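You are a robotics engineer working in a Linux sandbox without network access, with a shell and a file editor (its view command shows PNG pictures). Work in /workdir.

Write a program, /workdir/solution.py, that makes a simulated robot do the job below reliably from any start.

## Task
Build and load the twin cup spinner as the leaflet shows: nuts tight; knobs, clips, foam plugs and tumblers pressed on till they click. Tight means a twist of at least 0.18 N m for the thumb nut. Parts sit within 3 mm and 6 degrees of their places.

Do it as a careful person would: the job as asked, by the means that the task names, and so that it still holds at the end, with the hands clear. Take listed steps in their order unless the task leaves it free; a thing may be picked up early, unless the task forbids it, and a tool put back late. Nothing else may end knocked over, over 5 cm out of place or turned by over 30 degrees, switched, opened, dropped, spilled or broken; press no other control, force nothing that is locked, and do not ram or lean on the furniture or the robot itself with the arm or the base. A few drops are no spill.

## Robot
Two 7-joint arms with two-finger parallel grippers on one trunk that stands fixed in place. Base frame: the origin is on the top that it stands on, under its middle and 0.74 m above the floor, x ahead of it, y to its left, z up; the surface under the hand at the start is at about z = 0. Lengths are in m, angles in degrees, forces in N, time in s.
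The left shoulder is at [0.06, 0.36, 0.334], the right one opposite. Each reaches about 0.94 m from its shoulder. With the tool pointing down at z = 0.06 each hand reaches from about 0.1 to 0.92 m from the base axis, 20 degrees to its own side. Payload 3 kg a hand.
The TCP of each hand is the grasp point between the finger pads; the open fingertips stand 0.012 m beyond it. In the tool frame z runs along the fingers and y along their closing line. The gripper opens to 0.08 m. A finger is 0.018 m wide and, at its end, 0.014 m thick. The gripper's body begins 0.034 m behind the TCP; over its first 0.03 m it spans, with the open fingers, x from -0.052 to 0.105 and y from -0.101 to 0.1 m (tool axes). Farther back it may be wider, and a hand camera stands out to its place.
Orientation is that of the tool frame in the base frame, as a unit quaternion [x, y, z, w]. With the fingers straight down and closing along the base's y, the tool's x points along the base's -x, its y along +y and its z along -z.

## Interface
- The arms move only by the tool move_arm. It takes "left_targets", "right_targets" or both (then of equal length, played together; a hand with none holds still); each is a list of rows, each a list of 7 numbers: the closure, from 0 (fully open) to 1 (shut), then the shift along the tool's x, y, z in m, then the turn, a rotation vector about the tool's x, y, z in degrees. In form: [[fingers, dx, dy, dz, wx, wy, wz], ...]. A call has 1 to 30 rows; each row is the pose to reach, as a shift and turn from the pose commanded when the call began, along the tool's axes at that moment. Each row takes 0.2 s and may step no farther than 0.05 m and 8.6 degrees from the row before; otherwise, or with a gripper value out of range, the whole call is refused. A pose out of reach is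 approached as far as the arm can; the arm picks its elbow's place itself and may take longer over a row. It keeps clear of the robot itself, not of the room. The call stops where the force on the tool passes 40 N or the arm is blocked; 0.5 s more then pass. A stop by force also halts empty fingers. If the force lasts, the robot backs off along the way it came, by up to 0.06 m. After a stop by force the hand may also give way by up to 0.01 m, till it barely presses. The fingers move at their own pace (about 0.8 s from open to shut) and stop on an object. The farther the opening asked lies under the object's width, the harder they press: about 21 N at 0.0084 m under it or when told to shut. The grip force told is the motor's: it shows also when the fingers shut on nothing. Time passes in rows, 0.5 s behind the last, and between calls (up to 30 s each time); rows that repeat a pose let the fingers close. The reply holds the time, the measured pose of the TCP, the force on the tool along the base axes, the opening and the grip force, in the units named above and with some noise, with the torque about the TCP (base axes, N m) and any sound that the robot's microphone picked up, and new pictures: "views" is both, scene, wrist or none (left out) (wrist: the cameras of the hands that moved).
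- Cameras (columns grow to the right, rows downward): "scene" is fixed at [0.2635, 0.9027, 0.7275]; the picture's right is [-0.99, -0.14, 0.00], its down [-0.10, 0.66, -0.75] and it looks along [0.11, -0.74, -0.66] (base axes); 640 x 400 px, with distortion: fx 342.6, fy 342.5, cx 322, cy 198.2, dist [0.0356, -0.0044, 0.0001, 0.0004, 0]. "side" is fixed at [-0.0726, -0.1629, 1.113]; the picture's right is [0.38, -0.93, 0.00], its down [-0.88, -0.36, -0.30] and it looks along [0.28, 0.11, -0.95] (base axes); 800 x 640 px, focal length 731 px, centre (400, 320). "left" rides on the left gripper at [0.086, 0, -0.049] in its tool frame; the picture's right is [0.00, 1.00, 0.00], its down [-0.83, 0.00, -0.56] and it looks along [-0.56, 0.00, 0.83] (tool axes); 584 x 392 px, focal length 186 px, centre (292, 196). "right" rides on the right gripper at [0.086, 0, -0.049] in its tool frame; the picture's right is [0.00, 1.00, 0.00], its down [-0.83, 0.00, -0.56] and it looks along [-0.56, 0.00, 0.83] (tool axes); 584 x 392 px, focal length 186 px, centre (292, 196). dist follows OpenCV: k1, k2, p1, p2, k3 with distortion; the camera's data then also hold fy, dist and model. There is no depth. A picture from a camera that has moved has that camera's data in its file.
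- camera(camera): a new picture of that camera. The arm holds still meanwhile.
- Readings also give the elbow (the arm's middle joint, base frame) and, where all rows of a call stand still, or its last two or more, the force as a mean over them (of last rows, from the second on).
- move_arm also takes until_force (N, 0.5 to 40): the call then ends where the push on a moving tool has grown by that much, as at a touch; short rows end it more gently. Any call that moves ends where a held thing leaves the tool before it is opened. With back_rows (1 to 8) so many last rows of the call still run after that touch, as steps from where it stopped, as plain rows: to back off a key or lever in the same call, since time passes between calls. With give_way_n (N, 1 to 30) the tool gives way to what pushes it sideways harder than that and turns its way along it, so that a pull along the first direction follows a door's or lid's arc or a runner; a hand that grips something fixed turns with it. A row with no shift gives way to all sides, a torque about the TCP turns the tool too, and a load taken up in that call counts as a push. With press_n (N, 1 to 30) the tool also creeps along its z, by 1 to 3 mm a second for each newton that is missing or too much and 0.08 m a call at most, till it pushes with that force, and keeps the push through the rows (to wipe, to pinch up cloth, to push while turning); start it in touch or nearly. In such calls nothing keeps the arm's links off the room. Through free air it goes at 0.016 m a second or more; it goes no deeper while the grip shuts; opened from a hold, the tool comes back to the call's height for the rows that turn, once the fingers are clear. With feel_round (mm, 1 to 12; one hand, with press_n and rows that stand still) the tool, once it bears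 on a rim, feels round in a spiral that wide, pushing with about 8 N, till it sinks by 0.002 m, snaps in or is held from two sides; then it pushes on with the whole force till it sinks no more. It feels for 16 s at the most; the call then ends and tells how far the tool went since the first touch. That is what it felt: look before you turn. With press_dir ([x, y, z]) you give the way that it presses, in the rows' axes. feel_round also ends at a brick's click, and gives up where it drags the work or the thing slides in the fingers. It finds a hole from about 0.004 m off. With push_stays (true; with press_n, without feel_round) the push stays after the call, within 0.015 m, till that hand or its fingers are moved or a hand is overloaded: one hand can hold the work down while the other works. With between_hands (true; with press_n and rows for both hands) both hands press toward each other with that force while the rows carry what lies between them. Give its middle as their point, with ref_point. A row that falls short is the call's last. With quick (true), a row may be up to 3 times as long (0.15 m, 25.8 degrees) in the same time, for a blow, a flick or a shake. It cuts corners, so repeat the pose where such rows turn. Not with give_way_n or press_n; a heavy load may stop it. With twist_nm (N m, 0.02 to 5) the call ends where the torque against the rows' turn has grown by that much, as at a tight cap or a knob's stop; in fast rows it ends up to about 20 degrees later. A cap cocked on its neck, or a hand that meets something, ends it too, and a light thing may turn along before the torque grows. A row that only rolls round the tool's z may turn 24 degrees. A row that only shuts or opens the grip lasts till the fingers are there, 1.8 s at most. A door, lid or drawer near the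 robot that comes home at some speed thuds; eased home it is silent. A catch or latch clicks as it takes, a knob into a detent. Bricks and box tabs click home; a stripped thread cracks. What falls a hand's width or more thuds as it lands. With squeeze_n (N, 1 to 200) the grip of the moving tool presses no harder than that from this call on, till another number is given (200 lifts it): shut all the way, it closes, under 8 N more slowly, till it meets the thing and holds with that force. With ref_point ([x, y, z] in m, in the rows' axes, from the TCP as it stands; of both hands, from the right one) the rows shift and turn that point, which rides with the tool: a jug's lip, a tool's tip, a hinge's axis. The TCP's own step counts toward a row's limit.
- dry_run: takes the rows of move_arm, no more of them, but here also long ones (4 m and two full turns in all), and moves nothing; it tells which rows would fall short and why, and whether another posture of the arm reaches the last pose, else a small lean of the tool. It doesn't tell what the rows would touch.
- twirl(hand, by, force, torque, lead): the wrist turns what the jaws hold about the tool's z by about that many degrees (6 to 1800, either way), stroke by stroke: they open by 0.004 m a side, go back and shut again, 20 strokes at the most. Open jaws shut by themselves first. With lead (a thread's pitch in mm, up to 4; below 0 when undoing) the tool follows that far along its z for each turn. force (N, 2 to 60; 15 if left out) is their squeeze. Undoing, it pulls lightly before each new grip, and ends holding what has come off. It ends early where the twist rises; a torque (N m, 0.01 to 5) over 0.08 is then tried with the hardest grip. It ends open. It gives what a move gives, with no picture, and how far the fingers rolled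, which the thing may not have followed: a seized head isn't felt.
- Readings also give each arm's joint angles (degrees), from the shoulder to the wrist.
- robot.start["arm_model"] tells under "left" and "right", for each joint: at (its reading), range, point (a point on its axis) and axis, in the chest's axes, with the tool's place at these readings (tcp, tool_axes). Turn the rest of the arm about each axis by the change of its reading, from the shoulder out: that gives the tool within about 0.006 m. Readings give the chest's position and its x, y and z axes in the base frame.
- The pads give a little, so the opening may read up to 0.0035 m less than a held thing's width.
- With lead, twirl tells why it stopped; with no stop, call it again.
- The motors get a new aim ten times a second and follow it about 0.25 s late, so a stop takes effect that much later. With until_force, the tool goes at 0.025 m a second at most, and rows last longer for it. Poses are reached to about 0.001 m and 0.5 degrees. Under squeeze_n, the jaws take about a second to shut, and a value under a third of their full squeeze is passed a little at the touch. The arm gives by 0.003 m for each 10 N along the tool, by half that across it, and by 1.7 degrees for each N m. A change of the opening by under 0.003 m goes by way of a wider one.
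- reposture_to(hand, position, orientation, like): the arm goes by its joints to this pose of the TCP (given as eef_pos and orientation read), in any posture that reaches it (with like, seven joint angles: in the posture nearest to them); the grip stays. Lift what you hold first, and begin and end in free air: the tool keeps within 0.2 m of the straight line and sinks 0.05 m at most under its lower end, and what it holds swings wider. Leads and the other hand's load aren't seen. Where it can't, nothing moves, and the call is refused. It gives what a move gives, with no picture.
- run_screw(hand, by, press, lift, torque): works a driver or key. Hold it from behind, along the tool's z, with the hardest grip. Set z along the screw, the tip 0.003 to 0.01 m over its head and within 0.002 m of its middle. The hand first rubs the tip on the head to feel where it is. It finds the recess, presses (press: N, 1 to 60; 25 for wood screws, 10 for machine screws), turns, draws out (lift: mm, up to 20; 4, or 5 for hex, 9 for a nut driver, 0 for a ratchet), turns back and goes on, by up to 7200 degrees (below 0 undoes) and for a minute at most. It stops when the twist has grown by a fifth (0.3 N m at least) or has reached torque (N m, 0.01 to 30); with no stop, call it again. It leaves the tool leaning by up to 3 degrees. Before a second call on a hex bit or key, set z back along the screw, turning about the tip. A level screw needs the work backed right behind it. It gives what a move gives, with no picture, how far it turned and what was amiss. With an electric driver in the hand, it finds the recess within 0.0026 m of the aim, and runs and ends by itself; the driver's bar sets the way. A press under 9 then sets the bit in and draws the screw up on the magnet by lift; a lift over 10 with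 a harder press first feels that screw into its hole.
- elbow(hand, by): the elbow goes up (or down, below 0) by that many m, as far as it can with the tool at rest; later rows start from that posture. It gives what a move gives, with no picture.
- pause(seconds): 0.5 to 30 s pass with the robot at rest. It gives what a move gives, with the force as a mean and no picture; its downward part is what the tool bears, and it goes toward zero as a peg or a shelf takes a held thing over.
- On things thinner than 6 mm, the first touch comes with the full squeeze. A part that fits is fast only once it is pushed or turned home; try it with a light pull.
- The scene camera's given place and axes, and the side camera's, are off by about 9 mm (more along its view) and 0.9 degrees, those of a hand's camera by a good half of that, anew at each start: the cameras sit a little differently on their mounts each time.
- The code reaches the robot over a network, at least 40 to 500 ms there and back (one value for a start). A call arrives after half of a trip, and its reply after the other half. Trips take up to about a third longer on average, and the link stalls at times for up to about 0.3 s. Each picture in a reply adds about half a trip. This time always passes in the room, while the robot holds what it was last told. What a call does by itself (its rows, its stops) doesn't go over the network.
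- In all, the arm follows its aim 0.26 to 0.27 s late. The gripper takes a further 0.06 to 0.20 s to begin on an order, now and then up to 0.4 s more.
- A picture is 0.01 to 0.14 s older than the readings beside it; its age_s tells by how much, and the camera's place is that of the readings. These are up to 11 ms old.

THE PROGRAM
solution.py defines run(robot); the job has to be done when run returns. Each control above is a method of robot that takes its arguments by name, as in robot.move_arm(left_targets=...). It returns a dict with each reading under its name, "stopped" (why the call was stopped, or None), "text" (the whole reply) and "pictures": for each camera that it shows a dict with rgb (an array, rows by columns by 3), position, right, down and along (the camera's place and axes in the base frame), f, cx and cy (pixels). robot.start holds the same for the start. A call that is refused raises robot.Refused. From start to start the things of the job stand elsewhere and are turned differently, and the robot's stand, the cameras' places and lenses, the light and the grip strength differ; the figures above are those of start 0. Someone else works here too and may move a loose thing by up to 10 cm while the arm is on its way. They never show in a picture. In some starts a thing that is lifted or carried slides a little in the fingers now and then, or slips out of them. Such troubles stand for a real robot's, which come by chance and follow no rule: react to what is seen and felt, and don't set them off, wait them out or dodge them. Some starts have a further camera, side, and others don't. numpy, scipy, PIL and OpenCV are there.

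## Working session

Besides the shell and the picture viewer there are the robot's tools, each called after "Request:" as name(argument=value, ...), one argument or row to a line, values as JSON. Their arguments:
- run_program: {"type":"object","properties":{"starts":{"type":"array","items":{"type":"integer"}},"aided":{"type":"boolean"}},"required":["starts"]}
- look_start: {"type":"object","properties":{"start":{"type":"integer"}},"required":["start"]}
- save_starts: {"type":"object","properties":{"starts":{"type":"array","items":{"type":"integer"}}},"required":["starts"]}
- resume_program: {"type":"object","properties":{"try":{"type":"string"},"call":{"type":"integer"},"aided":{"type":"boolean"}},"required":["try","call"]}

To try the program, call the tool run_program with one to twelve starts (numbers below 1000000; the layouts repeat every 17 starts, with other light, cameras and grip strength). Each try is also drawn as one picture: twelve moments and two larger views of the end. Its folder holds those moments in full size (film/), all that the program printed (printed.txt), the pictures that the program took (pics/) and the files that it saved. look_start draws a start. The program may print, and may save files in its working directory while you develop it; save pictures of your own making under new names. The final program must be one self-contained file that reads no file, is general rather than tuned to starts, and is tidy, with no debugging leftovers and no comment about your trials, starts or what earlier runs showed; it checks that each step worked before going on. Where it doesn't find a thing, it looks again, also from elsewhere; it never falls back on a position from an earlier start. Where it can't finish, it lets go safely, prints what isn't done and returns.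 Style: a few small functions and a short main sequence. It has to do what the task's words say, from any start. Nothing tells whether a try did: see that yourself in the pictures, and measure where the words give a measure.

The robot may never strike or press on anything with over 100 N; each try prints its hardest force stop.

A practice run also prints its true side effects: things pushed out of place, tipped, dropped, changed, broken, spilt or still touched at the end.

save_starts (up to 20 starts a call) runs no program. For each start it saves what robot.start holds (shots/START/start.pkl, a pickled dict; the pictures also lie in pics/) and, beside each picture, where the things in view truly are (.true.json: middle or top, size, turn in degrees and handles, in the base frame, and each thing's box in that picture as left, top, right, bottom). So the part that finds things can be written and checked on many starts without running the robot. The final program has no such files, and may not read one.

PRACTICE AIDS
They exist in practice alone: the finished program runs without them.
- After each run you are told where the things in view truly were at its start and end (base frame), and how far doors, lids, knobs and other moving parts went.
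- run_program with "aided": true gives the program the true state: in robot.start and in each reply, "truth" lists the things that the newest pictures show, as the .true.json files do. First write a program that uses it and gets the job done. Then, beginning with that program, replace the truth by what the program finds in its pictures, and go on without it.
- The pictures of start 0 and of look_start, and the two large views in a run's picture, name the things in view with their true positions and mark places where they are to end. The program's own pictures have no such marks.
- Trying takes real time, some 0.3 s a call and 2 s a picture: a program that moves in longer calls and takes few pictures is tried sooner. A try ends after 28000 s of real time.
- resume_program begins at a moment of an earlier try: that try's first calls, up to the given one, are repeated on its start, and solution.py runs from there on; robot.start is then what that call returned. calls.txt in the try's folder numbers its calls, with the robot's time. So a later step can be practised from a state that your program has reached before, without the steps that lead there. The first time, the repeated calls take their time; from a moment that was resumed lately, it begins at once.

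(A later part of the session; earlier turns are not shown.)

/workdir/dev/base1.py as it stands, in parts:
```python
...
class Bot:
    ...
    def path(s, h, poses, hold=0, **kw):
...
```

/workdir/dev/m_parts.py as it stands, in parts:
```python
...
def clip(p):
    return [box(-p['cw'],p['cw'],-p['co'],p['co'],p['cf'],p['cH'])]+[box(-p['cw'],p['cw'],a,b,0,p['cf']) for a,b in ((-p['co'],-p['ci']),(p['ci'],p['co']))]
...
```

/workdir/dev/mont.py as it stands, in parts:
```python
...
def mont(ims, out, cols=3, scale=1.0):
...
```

```bash
cd /workdir; ls; ls dev runs runs/009_start3; cat dev/base1.py
```

```text
dev
pics
runs
shots
solution.py
start0
v
dev:
base0.py
base1.py
dfit.py
m_parts.py
m_plate.py
mont.py
par3.pkl

runs:
002_start5
003_start0
004_start3
005_start3
006_start3
007_start3
008_start3
009_start3

runs/009_start3:
calls.txt
film
film.png
pics
printed.txt
shots.pkl
solution.py
import numpy as np, pickle, time
from scipy.spatial.transform import Rotation as Rot
SH = {'left': np.array([.06, .36]), 'right': np.array([.06, -.36])}
def Rz(a): return Rot.from_euler('z', a, degrees=True).as_matrix()
def down(yaw=0.0, pitch=0.0, roll=0.0):
    return Rz(yaw) @ np.diag([-1., 1, -1]) @ Rot.from_euler('YX', [pitch, roll], degrees=True).as_matrix()
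def wrap(a, mid=0): return (a - mid + 180) % 360 - 180 + mid
def split(R):
    y = R[:, 1]; yaw = np.degrees(np.arctan2(-y[0], y[1])); return yaw, Rot.from_matrix(down(yaw).T @ R).as_rotvec()
CAM = np.array([0.086, 0, -0.049])
def look_pose(target, dist, yaw, pitch, ang=22.0, roll=0.0):
    R = down(yaw, pitch, roll)
    ray = np.array([-np.sin(np.radians(ang)), 0, np.cos(np.radians(ang))])
    return np.array(target) - R @ (CAM + dist * ray), R
def truth(r, name): return [t for t in r['truth'] if name in t['name']]
class Bot:
    def __init__(s, robot):
        s.r = robot; s.last = robot.start; s.shots = []
        s.grip = {h: 0. if s.last[h + '_grasp_force'] < 3 else 1. for h in SH}
    def pose(s, h):
        return np.array(s.last[h + '_eef_pos']), Rot.from_quat(s.last[h + '_orientation']).as_matrix()
    def call(s, h, rows, **kw):
        s.last = s.r.move_arm(**{h + '_targets': [[float(x) for x in r] for r in rows]}, **kw)
        return s.last
    def path(s, h, poses, hold=0, **kw):
        while poses:
            p0, R0 = s.pose(h); now, poses = poses[:20], poses[20:]
            rows = [[s.grip[h], *(R0.T @ (p - p0)), *Rot.from_matrix(R0.T @ R).as_rotvec(degrees=True)] for p, R in now]
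            s.call(h, rows + [rows[-1]] * (0 if poses else hold), **kw)
            if s.last['stopped']:
                if 'until_force' not in kw: print('stopped', h, s.last['stopped'])
                break
        return s.last
    def go(s, h, p=None, R=None, grip=None, step=0.04, turn=7.0, polar=False, **kw):
        p0, R0 = s.pose(h); p = p0 if p is None else np.array(p, float); R = R0 if R is None else R
        if grip is not None: s.grip[h] = grip
        mid = -45 if h == 'left' else 45
        def enc(p, R):
            d = p[:2] - SH[h]; f = np.degrees(np.arctan2(d[1], d[0])); yaw, t = split(R)
            return np.r_[p, np.hypot(*d), f, f + wrap(yaw - f, mid), t]
        a, b = enc(p0, R0), enc(p, R)
        def dec(v):
            q = np.r_[SH[h] + v[3] * Rz(v[4])[:2, 0], v[2]] if polar else v[:3]
            return q, down(v[5]) @ Rot.from_rotvec(v[6:]).as_matrix()
        L = np.linalg.norm(p - p0) * (1.3 if polar else 1); A = np.hypot(b[5] - a[5], np.degrees(np.linalg.norm(b[6:] - a[6:])))
        n = int(max(1, np.ceil(L / step), np.ceil(A / turn)))
        return s.path(h, [dec(a + (b - a) * k / n) for k in range(1, n + 1)], **kw)
    def exact(s, h, p, R, **kw):
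        s.go(h, p, R, **kw); s.go(h, p, R)
        return s.pose(h)[0] - p
    def rel(s, h, d, step=0.04, hold=0, **kw):
        p0, R0 = s.pose(h); d = R0.T @ np.array(d, float); n = int(max(1, np.ceil(np.linalg.norm(d) / step)))
        rows = [[s.grip[h], *(d * k / n), 0, 0, 0] for k in range(1, n + 1)]
        return s.call(h, rows + [rows[-1]] * hold, **kw)
    def jaws(s, h, g, **kw):
        s.grip[h] = g; return s.call(h, [[g, 0, 0, 0, 0, 0, 0]], **kw)
    def shot(s, h, tag=''):
        pic = s.r.camera(camera=h)['pictures'][h]
        s.shots.append(dict(pic, tag=tag, hand=h, poses={k: s.pose(k) for k in SH}, gaps={k: s.last[k + '_finger_gap'] for k in SH}))
        return pic
    def say(s, h, tag=''):
        L = s.last; extra = [l for l in L['text'].split('\n') if not l.startswith(('left', 'right', 'chest', 'clock', 'pictures'))]
        print(tag, L['clock'], np.round(np.array(L[h + '_eef_pos']) * 1e3, 1), 'F', L[h + '_force'], 'T', L[h + '_torque'], 'gap', L[h + '_finger_gap'], L[h + '_grasp_force'], *extra)
    def save(s, name='shots.pkl'):
        pickle.dump(s.shots, open(name, 'wb'))
```

```bash
cd /workdir; cat dev/dfit.py; cat dev/m_plate.py dev/m_parts.py dev/mont.py; cat solution.py | tail -60
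```

```text
"""development fitter: free shape parameters, poses and camera mount (units: m; shape params in mm)"""
import numpy as np, cv2, pickle, itertools
from scipy.spatial.transform import Rotation as Rot
from scipy.optimize import least_squares
from scipy.ndimage import map_coordinates, gaussian_filter1d
def box(x0,x1,y0,y1,z0,z1,n=None,solid=True): return dict(k='box',lo=np.array([x0,y0,z0])/1e3,hi=np.array([x1,y1,z1])/1e3,solid=solid)
def cyl(c,r,a,b,axis=2,solid=True): return dict(k='cyl',c=np.array(c)/1e3,r=r/1e3,a=a/1e3,b=b/1e3,axis=axis,solid=solid)
def ring(c,r,a,axis=2): return cyl(c,r,a,a,axis,False)
def line(p,q): return dict(k='line',p=np.array(p)/1e3,q=np.array(q)/1e3,solid=False)
def cframe(s):
    ax=s['axis']; o=[i for i in range(3) if i!=ax]; E=np.eye(3)
    return E[o[0]],E[o[1]],E[ax],s['c'][0]*E[o[0]]+s['c'][1]*E[o[1]]
def segs(s):
    if s['k']=='line': return [(s['p'],s['q'])]
    out=[]
    for ax in range(3):
        if s['hi'][ax]==s['lo'][ax]: continue
        o=[i for i in range(3) if i!=ax]
        for i,j in itertools.product(*[('lo','hi') if s['hi'][k]!=s['lo'][k] else ('lo',) for k in o]):
            p=s['lo'].copy(); p[o[0]]=s[i][o[0]]; p[o[1]]=s[j][o[1]]; q=p.copy(); q[ax]=s['hi'][ax]; out.append((p,q))
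    return out
def edges(solids,eye,counts=None,step=0.002):
    P=[];T=[];C=[]; it=iter(counts) if counts else None
    def N(L):
        n=next(it) if it else int(np.clip(L/step,1,40)); C.append(n); return n
    for s in solids:
        if s['k']=='cyl':
            u,v,w,c=cframe(s)
            for h in ([s['a'],s['b']] if s['a']!=s['b'] else [s['a']]):
                n=N(max(2*np.pi*s['r'],16*step)); t=np.arange(n)[:,None]*2*np.pi/n
                P.append(c+h*w+s['r']*(np.cos(t)*u+np.sin(t)*v)); T.append(-np.sin(t)*u+np.cos(t)*v)
            L=[]
            if s['a']!=s['b']:
                e=eye-c; d=np.hypot(e@u,e@v); a0=np.arctan2(e@v,e@u); da=np.arccos(min(1,s['r']/d))
                for a in (a0-da,a0+da):
                    p=c+s['r']*(np.cos(a)*u+np.sin(a)*v); L.append((p+s['a']*w,p+s['b']*w))
        else: L=segs(s)
        for p,q in L:
            l=np.linalg.norm(q-p); n=N(l); t=(np.arange(n)[:,None]+1)/(n+1)
            P.append(p+t*(q-p)); T.append(np.tile((q-p)/l,(n,1)))
    return np.vstack(P),np.vstack(T),C
def planes(s):
    if s['k']=='box': return np.vstack([np.eye(3),-np.eye(3)]),np.r_[s['hi'],-s['lo']]
    u,v,w,c=cframe(s); t=np.arange(32)[:,None]*np.pi/16; n=np.cos(t)*u+np.sin(t)*v
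    return np.vstack([n,w,-w]),np.r_[n@c+s['r']*.995,s['b'],-s['a']]
def hidden(P,eye,solids,eps=1e-4):
    H=np.zeros(len(P),bool)
    for s in solids:
        if not s['solid']: continue
        n,d=planes(s); a=d-eps-P@n.T; b=(eye-P)@n.T; b=np.where(abs(b)<1e-12,1e-12,b); t=a/b
        H|=np.maximum(np.where(b<0,t,0).max(1),0)<np.minimum(np.where(b>0,t,1).min(1),1)
    return H
def pose(x,y,z,rx,ry,rz):
    M=np.eye(4); M[:3,:3]=Rot.from_euler('xyz',[rx,ry,rz],degrees=True).as_matrix(); M[:3,3]=np.array([x,y,z])/1e3; return M
CN=np.eye(4); CN[:3,:3]=Rot.from_rotvec([-26.76,-26.76,87.09],degrees=True).as_matrix(); CN[:3,3]=[.086,0,-.049]
def campose(s,m):
    C=np.eye(4); C[:3,:3]=Rot.from_matrix(np.array([s['right'],s['down'],s['along']]).T).as_matrix(); C[:3,3]=s['position']; return C@pose(*m[:6])
def proj(P,C,s,m):
    Q=(P-C[:3,3])@C[:3,:3]; xy=Q[:,:2]/Q[:,2:]
    if len(m)>6: xy=xy*(1+m[6]/100+m[7]/100*(xy**2).sum(1,keepdims=True))
    return xy*s['f']+[s['cx']-.5,s['cy']-.5],Q[:,2]
def fingers(gap=80):
    g=gap/2
    return [box(-11,11,g-2,g+18,-12,14),box(-11,11,-g-18,-g+2,-12,14),box(-13,13,g-2,g+32,-36,-8),box(-13,13,-g-32,-g+2,-36,-8),box(-25,25,-105,105,-100,-32)]
def logim(s):
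    if 'log' not in s: s['log']=np.sqrt(s['rgb'].astype('f4')+4)
    return s['log']
def search(s,uv,n,L):
    t=np.arange(-L-2,L+2.01,.5); g=uv[:,None]+t[None,:,None]*n[:,None]; tt=n[:,::-1]*[1,-1]
    pr=sum(cv2.remap(logim(s),(g[...,0]+k*tt[:,None,0]).astype('f4'),(g[...,1]+k*tt[:,None,1]).astype('f4'),cv2.INTER_CUBIC,borderMode=cv2.BORDER_REPLICATE) for k in (-1,0,1))/3
    G=np.linalg.norm(gaussian_filter1d(pr,1.2,axis=1,order=1),axis=2)*2
    pk=np.zeros_like(G,bool); pk[:,1:-1]=(G[:,1:-1]>=G[:,:-2])&(G[:,1:-1]>G[:,2:]); pk&=abs(t)<=L
    sc=np.where(pk,np.minimum(G,2.)*np.exp(-.5*(t/(L*.6))**2),0); i=np.clip(sc.argmax(1),1,len(t)-2); r=np.arange(len(G))
    a,b,c=G[r,i-1],G[r,i],G[r,i+1]; off=t[i]+.5*.5*(a-c)/np.minimum(a-2*b+c,-1e-6)
    return np.where(sc.max(1)>0,off,0),np.where(sc.max(1)>0,b,0)
def run(par,free,items,Ls=(8,5,3,2,2),step=.002,verbose=True):
    """items: (shot, mountkey, solids_fn(par), pose_fn(par, shot)); par[mountkey+i] = mount"""
    M=lambda p,k:[p.get(k+str(i),0) for i in range(8)]
    for L in Ls:
        obs=[]
        for s,mk,sf,pf in items:
            C=campose(s,M(par,mk)); O=pf(par,s); eye=(np.linalg.inv(O)@C)[:3,3]; so=sf(par)
            P,T,cn=edges(so,eye,step=step); W=P@O[:3,:3].T+O[:3,3]
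            uv,z=proj(W,C,s,M(par,mk)); uv2,_=proj(W+1e-4*T@O[:3,:3].T,C,s,M(par,mk)); t=uv2-uv; tl=np.linalg.norm(t,axis=1); t/=tl[:,None]+1e-12; n=t[:,::-1]*[1,-1]
            Tl=campose(s,[0]*6)@np.linalg.inv(CN); Ti=np.linalg.inv(Tl)
            ok=(z>.01)&(uv[:,0]>4)&(uv[:,1]>4)&(uv[:,0]<579)&(uv[:,1]<387)&~hidden(P,eye,so)&~hidden(W@Ti[:3,:3].T+Ti[:3,3],(Ti@C)[:3,3],fingers(s.get('gap',80)))
            if 'occ' in s:
                for so2,O2 in s['occ'](par):
                    Oi=np.linalg.inv(O2); ok&=~hidden(W@Oi[:3,:3].T+Oi[:3,3],(Oi@C)[:3,3],so2)
            s.setdefault('draw',{})[sf]=uv[ok]
            if ok.sum()<3: continue
            off,g=search(s,uv[ok],n[ok],L); w=np.clip(g/.6,0,1)*(g>.12)
            obs.append((s,mk,sf,pf,cn,ok,uv[ok]+off[:,None]*n[ok],n[ok],w))
        def res(x):
            p=dict(par,**dict(zip(free,x))); out=[]; cache={}
            for s,mk,sf,pf,cn,ok,tg,n,w in obs:
                C=campose(s,M(p,mk)); O=pf(p,s); eye=(np.linalg.inv(O)@C)[:3,3]
                P=edges(sf(p),eye,cn)[0][ok]; uv,_=proj(P@O[:3,:3].T+O[:3,3],C,s,M(p,mk)); out.append(((uv-tg)*n).sum(1)*w)
            return np.concatenate(out)
        if not free: return par
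        x=np.array([par.get(k,0.) for k in free],float); r=res(x)
        J=np.array([(res(x+.01*e)-r)/.01 for e in np.eye(len(x))]).T; dx=np.zeros(len(x))
        for _ in range(15):
            w=1/(1+((r+J@dx)/(L/5))**2); A=J.T@(J*w[:,None])+.05*np.eye(len(x)); dx=-np.linalg.solve(A,J.T@(w*r))
        par=dict(par,**dict(zip(free,x+dx))); e=r+J@dx
    if verbose: print('n',len(e),'med',np.median(abs(e[e!=0])).round(3),' '.join(f'{k}={par[k]:.2f}' for k in free))
    run(par,[],items,(2,),step/3)
    return par
def show(s,sf=None,k=4,pad=15,dots=True,size=None):
    uv=s['draw'][sf] if sf else np.vstack(list(s['draw'].values()))
    lo=np.maximum(uv.min(0)-pad,0).astype(int); hi=np.minimum(uv.max(0)+pad,[584,392]).astype(int)
    if size: k=size/max(hi-lo)
    im=cv2.resize(s['rgb'][lo[1]:hi[1],lo[0]:hi[0]],None,fx=k,fy=k,interpolation=cv2.INTER_CUBIC)
    im=(255*(im/255.)**.7).astype('u1')
    if dots:
        for p in ((uv-lo+.5)*k-.5).round().astype(int): cv2.circle(im,tuple(int(a) for a in p),0,(0,255,255),-1)
    return im[::-1,::-1]
def crop(s,m,c,r,size=380):
    C=campose(s,m); uv,z=proj(np.array([c],float)/1e3,C,s,m); h=r/1e3*s['f']/z[0]
    k=size/(2*h); A=np.array([[k,0,size/2-k*uv[0,0]],[0,k,size/2-k*uv[0,1]]])
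    im=cv2.warpAffine(s['rgb'],A,(size,size),flags=cv2.INTER_CUBIC); return (255*(im/255.)**.65).astype('u1')[::-1,::-1]
from dfit import *
def plate(p):
    t=p['t']; S=[box(-190,190,-100,100,0,t)]; w=p['w']/2; h=t+p['h']
    for s in (1,-1):
        y=s*p['lane']
        for d in (1,-1):
            S+=[box(p['m0'],p['m1'],y+d*p['mg']-w,y+d*p['mg']+w,t,h),
                box(p['bx']+d*p['bg']-w,p['bx']+d*p['bg']+w,y-p['bl'],y+p['bl'],t,h),
                box(p['tx']+d*p['tg']-w,p['tx']+d*p['tg']+w,y-p['tl'],y+p['tl'],t,h),
                box(p['tx']-p['tL'],p['tx']+p['tL'],y+d*p['tG']-w,y+d*p['tG']+w,t,h)]
        S.append(cyl((p['sx'],y),p['sr'],t,p['sh']))
    return S+[cyl((p['sx2'],0),p['sr'],t,p['sh'])]
P0=dict(t=4,w=3,h=3,lane=60,m0=-141,m1=-90,mg=26.5,bx=-15,bg=14.5,bl=16,tx=101,tg=73,tl=12,tL=50,tG=30,sx=-172,sx2=-15,sr=3,sh=20)
from dfit import *
def motor(p):
    return [box(-62,p['fx1'],-24,24,0,p['ft']),box(p['hx0'],p['hx1'],-p['hw'],p['hw'],p['ft'],p['hh']),
            cyl((0,p['az']),p['cr'],p['hx1'],p['cx1'],0),cyl((p['kx'],0),p['kr'],p['hh'],p['kh']),ring((p['ox'],0),p['or'],p['ft']),
            box(p['cx1'],p['cx1'],-p['sq'],p['sq'],p['az']-p['sq'],p['az']+p['sq'],solid=False)]
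PM={'fx1':38,'ft':3,'hx0':-10,'hx1':36,'hw':22,'hh':84,'az':62,'cr':14,'cx1':62,'kx':13,'kr':3,'kh':96,'ox':-42,'or':3.5,'sq':7}
def bridge(p):
    S=[box(-12,12,-83,83,0,p['bt']),ring((0,0),p['bor'],p['bt'])]
    for y in (-60,60):
        S+=[box(-12,12,y-p['b1'],y+p['b1'],p['bt'],p['bh1']),box(-12,12,y-p['b2'],y+p['b2'],p['bh1'],p['bh2']),box(-p['kx2'],p['kx2'],y-p['ky2'],y+p['ky2'],p['bh2'],p['bh3'])]
    return S
PB=dict(bt=3,bor=3.5,b1=23,bh1=28,b2=18,bh2=36,kx2=4,ky2=8,bh3=42)
def saddle(p):
    return [box(-12,12,-18,18,0,p['sf'])]+[box(-12,12,a,b,p['sf'],p['sH']) for a,b in ((-18,-p['si']),(p['si'],18))]
PS=dict(sf=14,si=11.5,sH=30)
def clip(p):
    return [box(-p['cw'],p['cw'],-p['co'],p['co'],p['cf'],p['cH'])]+[box(-p['cw'],p['cw'],a,b,0,p['cf']) for a,b in ((-p['co'],-p['ci']),(p['ci'],p['co']))]
PC=dict(cf=48,ci=19,co=23,cw=12,cH=53)
def knob(p): return [cyl((0,0),p['kR'],0,p['kH'])]
PK=dict(kR=11,kH=18)
def nut(p): return [cyl((0,0),p['nr0'],0,p['nh0']),cyl((0,0),p['nr'],p['nh0'],p['nh']),ring((0,0),p['nb'],p['nh'])]
PN=dict(nr0=11,nh0=6,nr=14,nh=18,nb=3.2)
import sys, pickle, numpy as np
from PIL import Image
def mont(ims, out, cols=3, scale=1.0):
    ims=[Image.fromarray(i) if isinstance(i,np.ndarray) else i for i in ims]
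    w=int(max(i.width for i in ims)*scale); h=int(max(i.height for i in ims)*scale)
    rows=(len(ims)+cols-1)//cols
    M=Image.new('RGB',(w*min(cols,len(ims)),h*rows))
    for k,i in enumerate(ims):
        M.paste(i.resize((int(i.width*scale),int(i.height*scale)),Image.LANCZOS) if scale!=1 else i,((k%cols)*w,(k//cols)*h))
    M.save(out)
        return s.last
    def go(s, h, p=None, R=None, grip=None, step=0.04, turn=7.0, polar=False, **kw):
        p0, R0 = s.pose(h); p = p0 if p is None else np.array(p, float); R = R0 if R is None else R
        if grip is not None: s.grip[h] = grip
        mid = -45 if h == 'left' else 45
        def enc(p, R):
            d = p[:2] - SH[h]; f = np.degrees(np.arctan2(d[1], d[0])); yaw, t = split(R)
            return np.r_[p, np.hypot(*d), f, f + wrap(yaw - f, mid), t]
        a, b = enc(p0, R0), enc(p, R)
        def dec(v):
            q = np.r_[SH[h] + v[3] * Rz(v[4])[:2, 0], v[2]] if polar else v[:3]
            return q, down(v[5]) @ Rot.from_rotvec(v[6:]).as_matrix()
        L = np.linalg.norm(p - p0) * (1.3 if polar else 1); A = np.hypot(b[5] - a[5], np.degrees(np.linalg.norm(b[6:] - a[6:])))
        n = int(max(1, np.ceil(L / step), np.ceil(A / turn)))
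        return s.path(h, [dec(a + (b - a) * k / n) for k in range(1, n + 1)], **kw)
    def exact(s, h, p, R, **kw):
        s.go(h, p, R, **kw); s.go(h, p, R)
        return s.pose(h)[0] - p
    def rel(s, h, d, step=0.04, hold=0, **kw):
        p0, R0 = s.pose(h); d = R0.T @ np.array(d, float); n = int(max(1, np.ceil(np.linalg.norm(d) / step)))
        rows = [[s.grip[h], *(d * k / n), 0, 0, 0] for k in range(1, n + 1)]
        return s.call(h, rows + [rows[-1]] * hold, **kw)
    def jaws(s, h, g, **kw):
        s.grip[h] = g; return s.call(h, [[g, 0, 0, 0, 0, 0, 0]], **kw)
    def shot(s, h, tag=''):
        pic = s.r.camera(camera=h)['pictures'][h]
        s.shots.append(dict(pic, tag=tag, hand=h, poses={k: s.pose(k) for k in SH}, gaps={k: s.last[k + '_finger_gap'] for k in SH}))
        return pic
    def say(s, h, tag=''):
        L = s.last; extra = [l for l in L['text'].split('\n') if not l.startswith(('left', 'right', 'chest', 'clock', 'pictures'))]
        print(tag, L['clock'], np.round(np.array(L[h + '_eef_pos']) * 1e3, 1), 'F', L[h + '_force'], 'T', L[h + '_torque'], 'gap', L[h + '_finger_gap'], L[h + '_grasp_force'], *extra)
    def save(s, name='shots.pkl'):
        pickle.dump(s.shots, open(name, 'wb'))

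def run(robot):
    b = Bot(robot)
    def view(h, tag, target, dist, yaw, pitch, ang=22., roll=0., zmin=0.06):
        p, R = look_pose(target, dist, yaw, pitch, ang, roll)
        p[2] = max(p[2], zmin)
        b.go(h, p, R, hold=1); b.shot(h, tag)
    b.go('right', [0.35, -0.6, 0.33], down(0))
    b.go('left', [0.40, -0.1, 0.3], down(0))
    for z, x in ((0.2, 0.545), (0.135, 0.495), (0.075, 0.45)):
        for y in (-0.05, -0.15, -0.25, -0.33):
            b.go('left', [x, y, z], down(0, -8), hold=1); b.shot('left', 'leaf')
    b.go('left', [0.4, -0.1, 0.3], down(0)); b.go('left', [0.4, 0.3, 0.3], down(0))
    h = 'right'; b.go(h, [0.42, -0.3, 0.33], down(0))
    c = np.array([0.371, -0.203, 0.005])
    for yaw, pitch, d in ((0, 10, .26), (90, 10, .26), (-45, 10, .26), (45, -10, .26), (0, 20, .15), (90, -10, .16), (45, 30, .16)):
        view(h, 'plate', c, d, yaw, pitch, zmin=0.09)
    b.go(h, [0.42, -0.4, 0.2], down(0))
    for yaw, pitch in ((45, 0), (0, 0), (-45, 0), (-90, 0), (-90, -35)):
        view(h, 'arm', [0.495, -0.53, 0.03], 0.14, yaw, pitch, zmin=0.09 if pitch == 0 else 0.06)
    b.go(h, [0.4, -0.48, 0.2], down(0))
    for yaw in (0, -45, -90):
        view(h, 'tray', [0.356, -0.533, 0.01], 0.16, yaw, 0, zmin=0.15)
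    b.go(h, [0.4, -0.55, 0.22], down(-90))
    for yaw, pitch in ((-90, -30), (-90, 0), (-45, -20), (-20, 0)):
        view(h, 'plug', [0.3, -0.67, 0.08], 0.2, yaw, pitch, zmin=0.16)
    b.save()
```

```bash
cd /workdir; cat > /tmp/a.py <<'E'
import sys; sys.path.insert(0,'dev')
import pickle, numpy as np
from mont import mont
S=pickle.load(open('runs/009_start3/shots.pkl','rb'))
mont([s['rgb'][::-1,::-1] for s in S[:12]],'v/leaf.png',4,0.8)
mont([s['rgb'][::-1,::-1] for s in S[19:31]],'v/rest.png',3,1.0)
E
python3 /tmp/a.py
```

```text
(no output)
```

View /workdir/v/leaf.png

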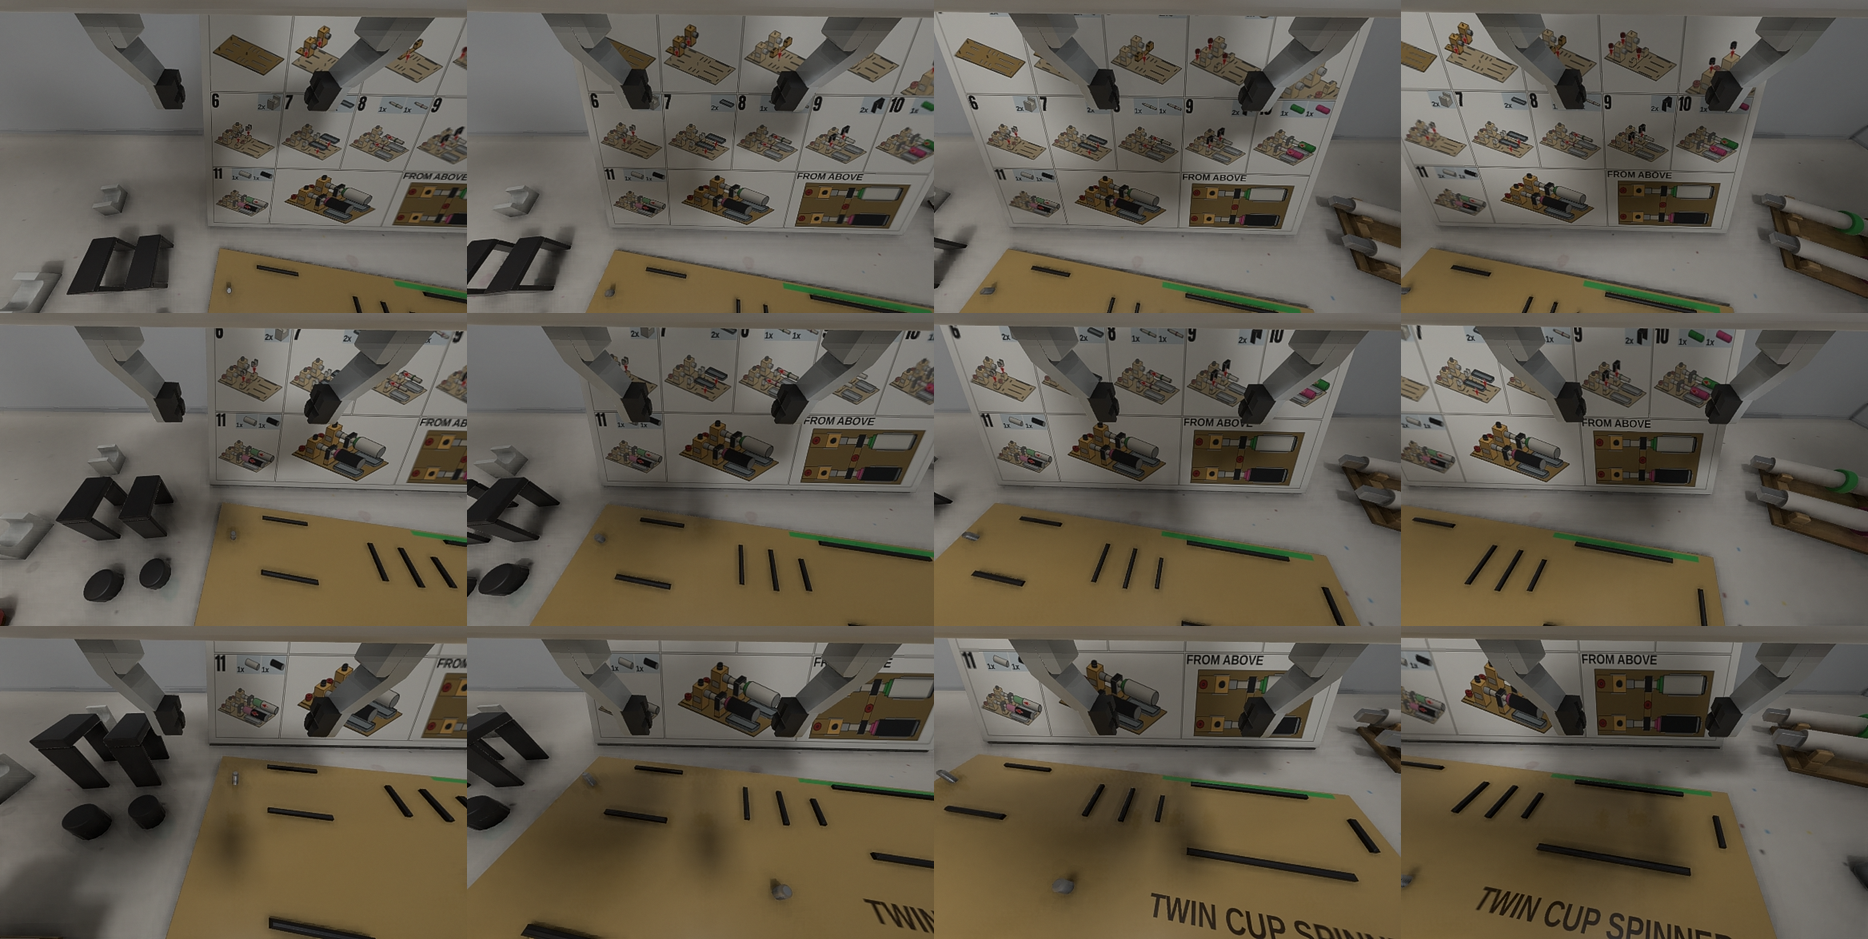

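View /workdir/v/rest.png

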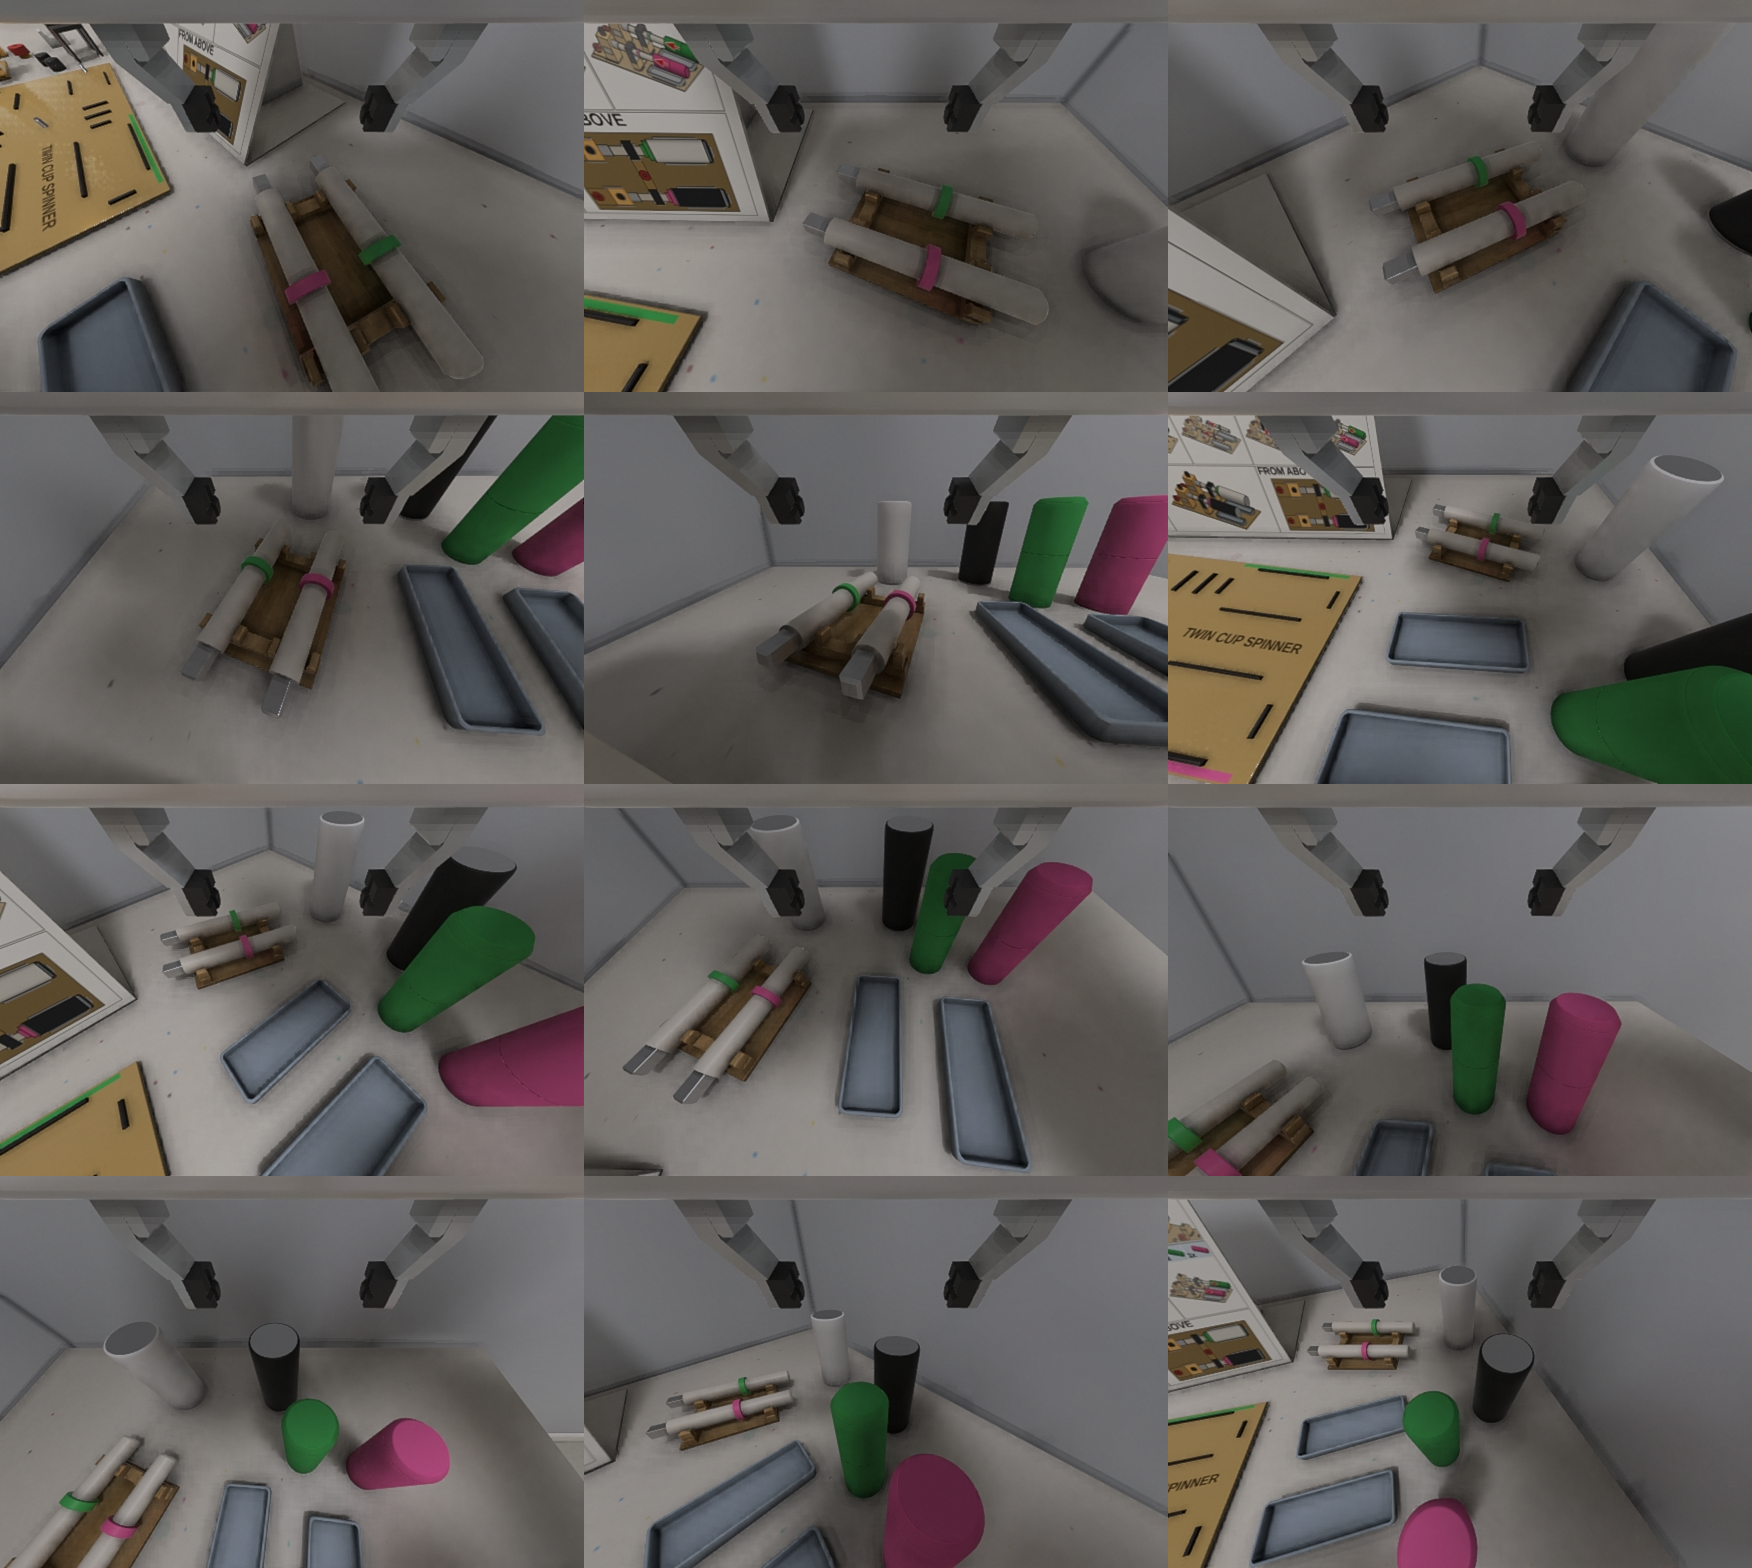

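```bash
cd /workdir; cat > /tmp/a.py <<'E'
import sys; sys.path.insert(0,'dev')
import pickle, numpy as np, cv2
from mont import mont
S=pickle.load(open('runs/009_start3/shots.pkl','rb'))
def cr(i,x0,y0,x1,y1,k):
    im=S[i]['rgb'][::-1,::-1][y0:y1,x0:x1]
    im=cv2.resize(im,None,fx=k,fy=k,interpolation=cv2.INTER_CUBIC)
    return np.clip(255*(im/150.)**.8,0,255).astype('u1')
mont([cr(11,200,10,410,140,4.4),cr(9,200,10,410,140,4.4),cr(7,130,0,440,210,2.8),cr(6,130,0,440,210,2.8)],'v/leaf.png',2,1)
E
python3 /tmp/a.py
```

```text
(no output)
```

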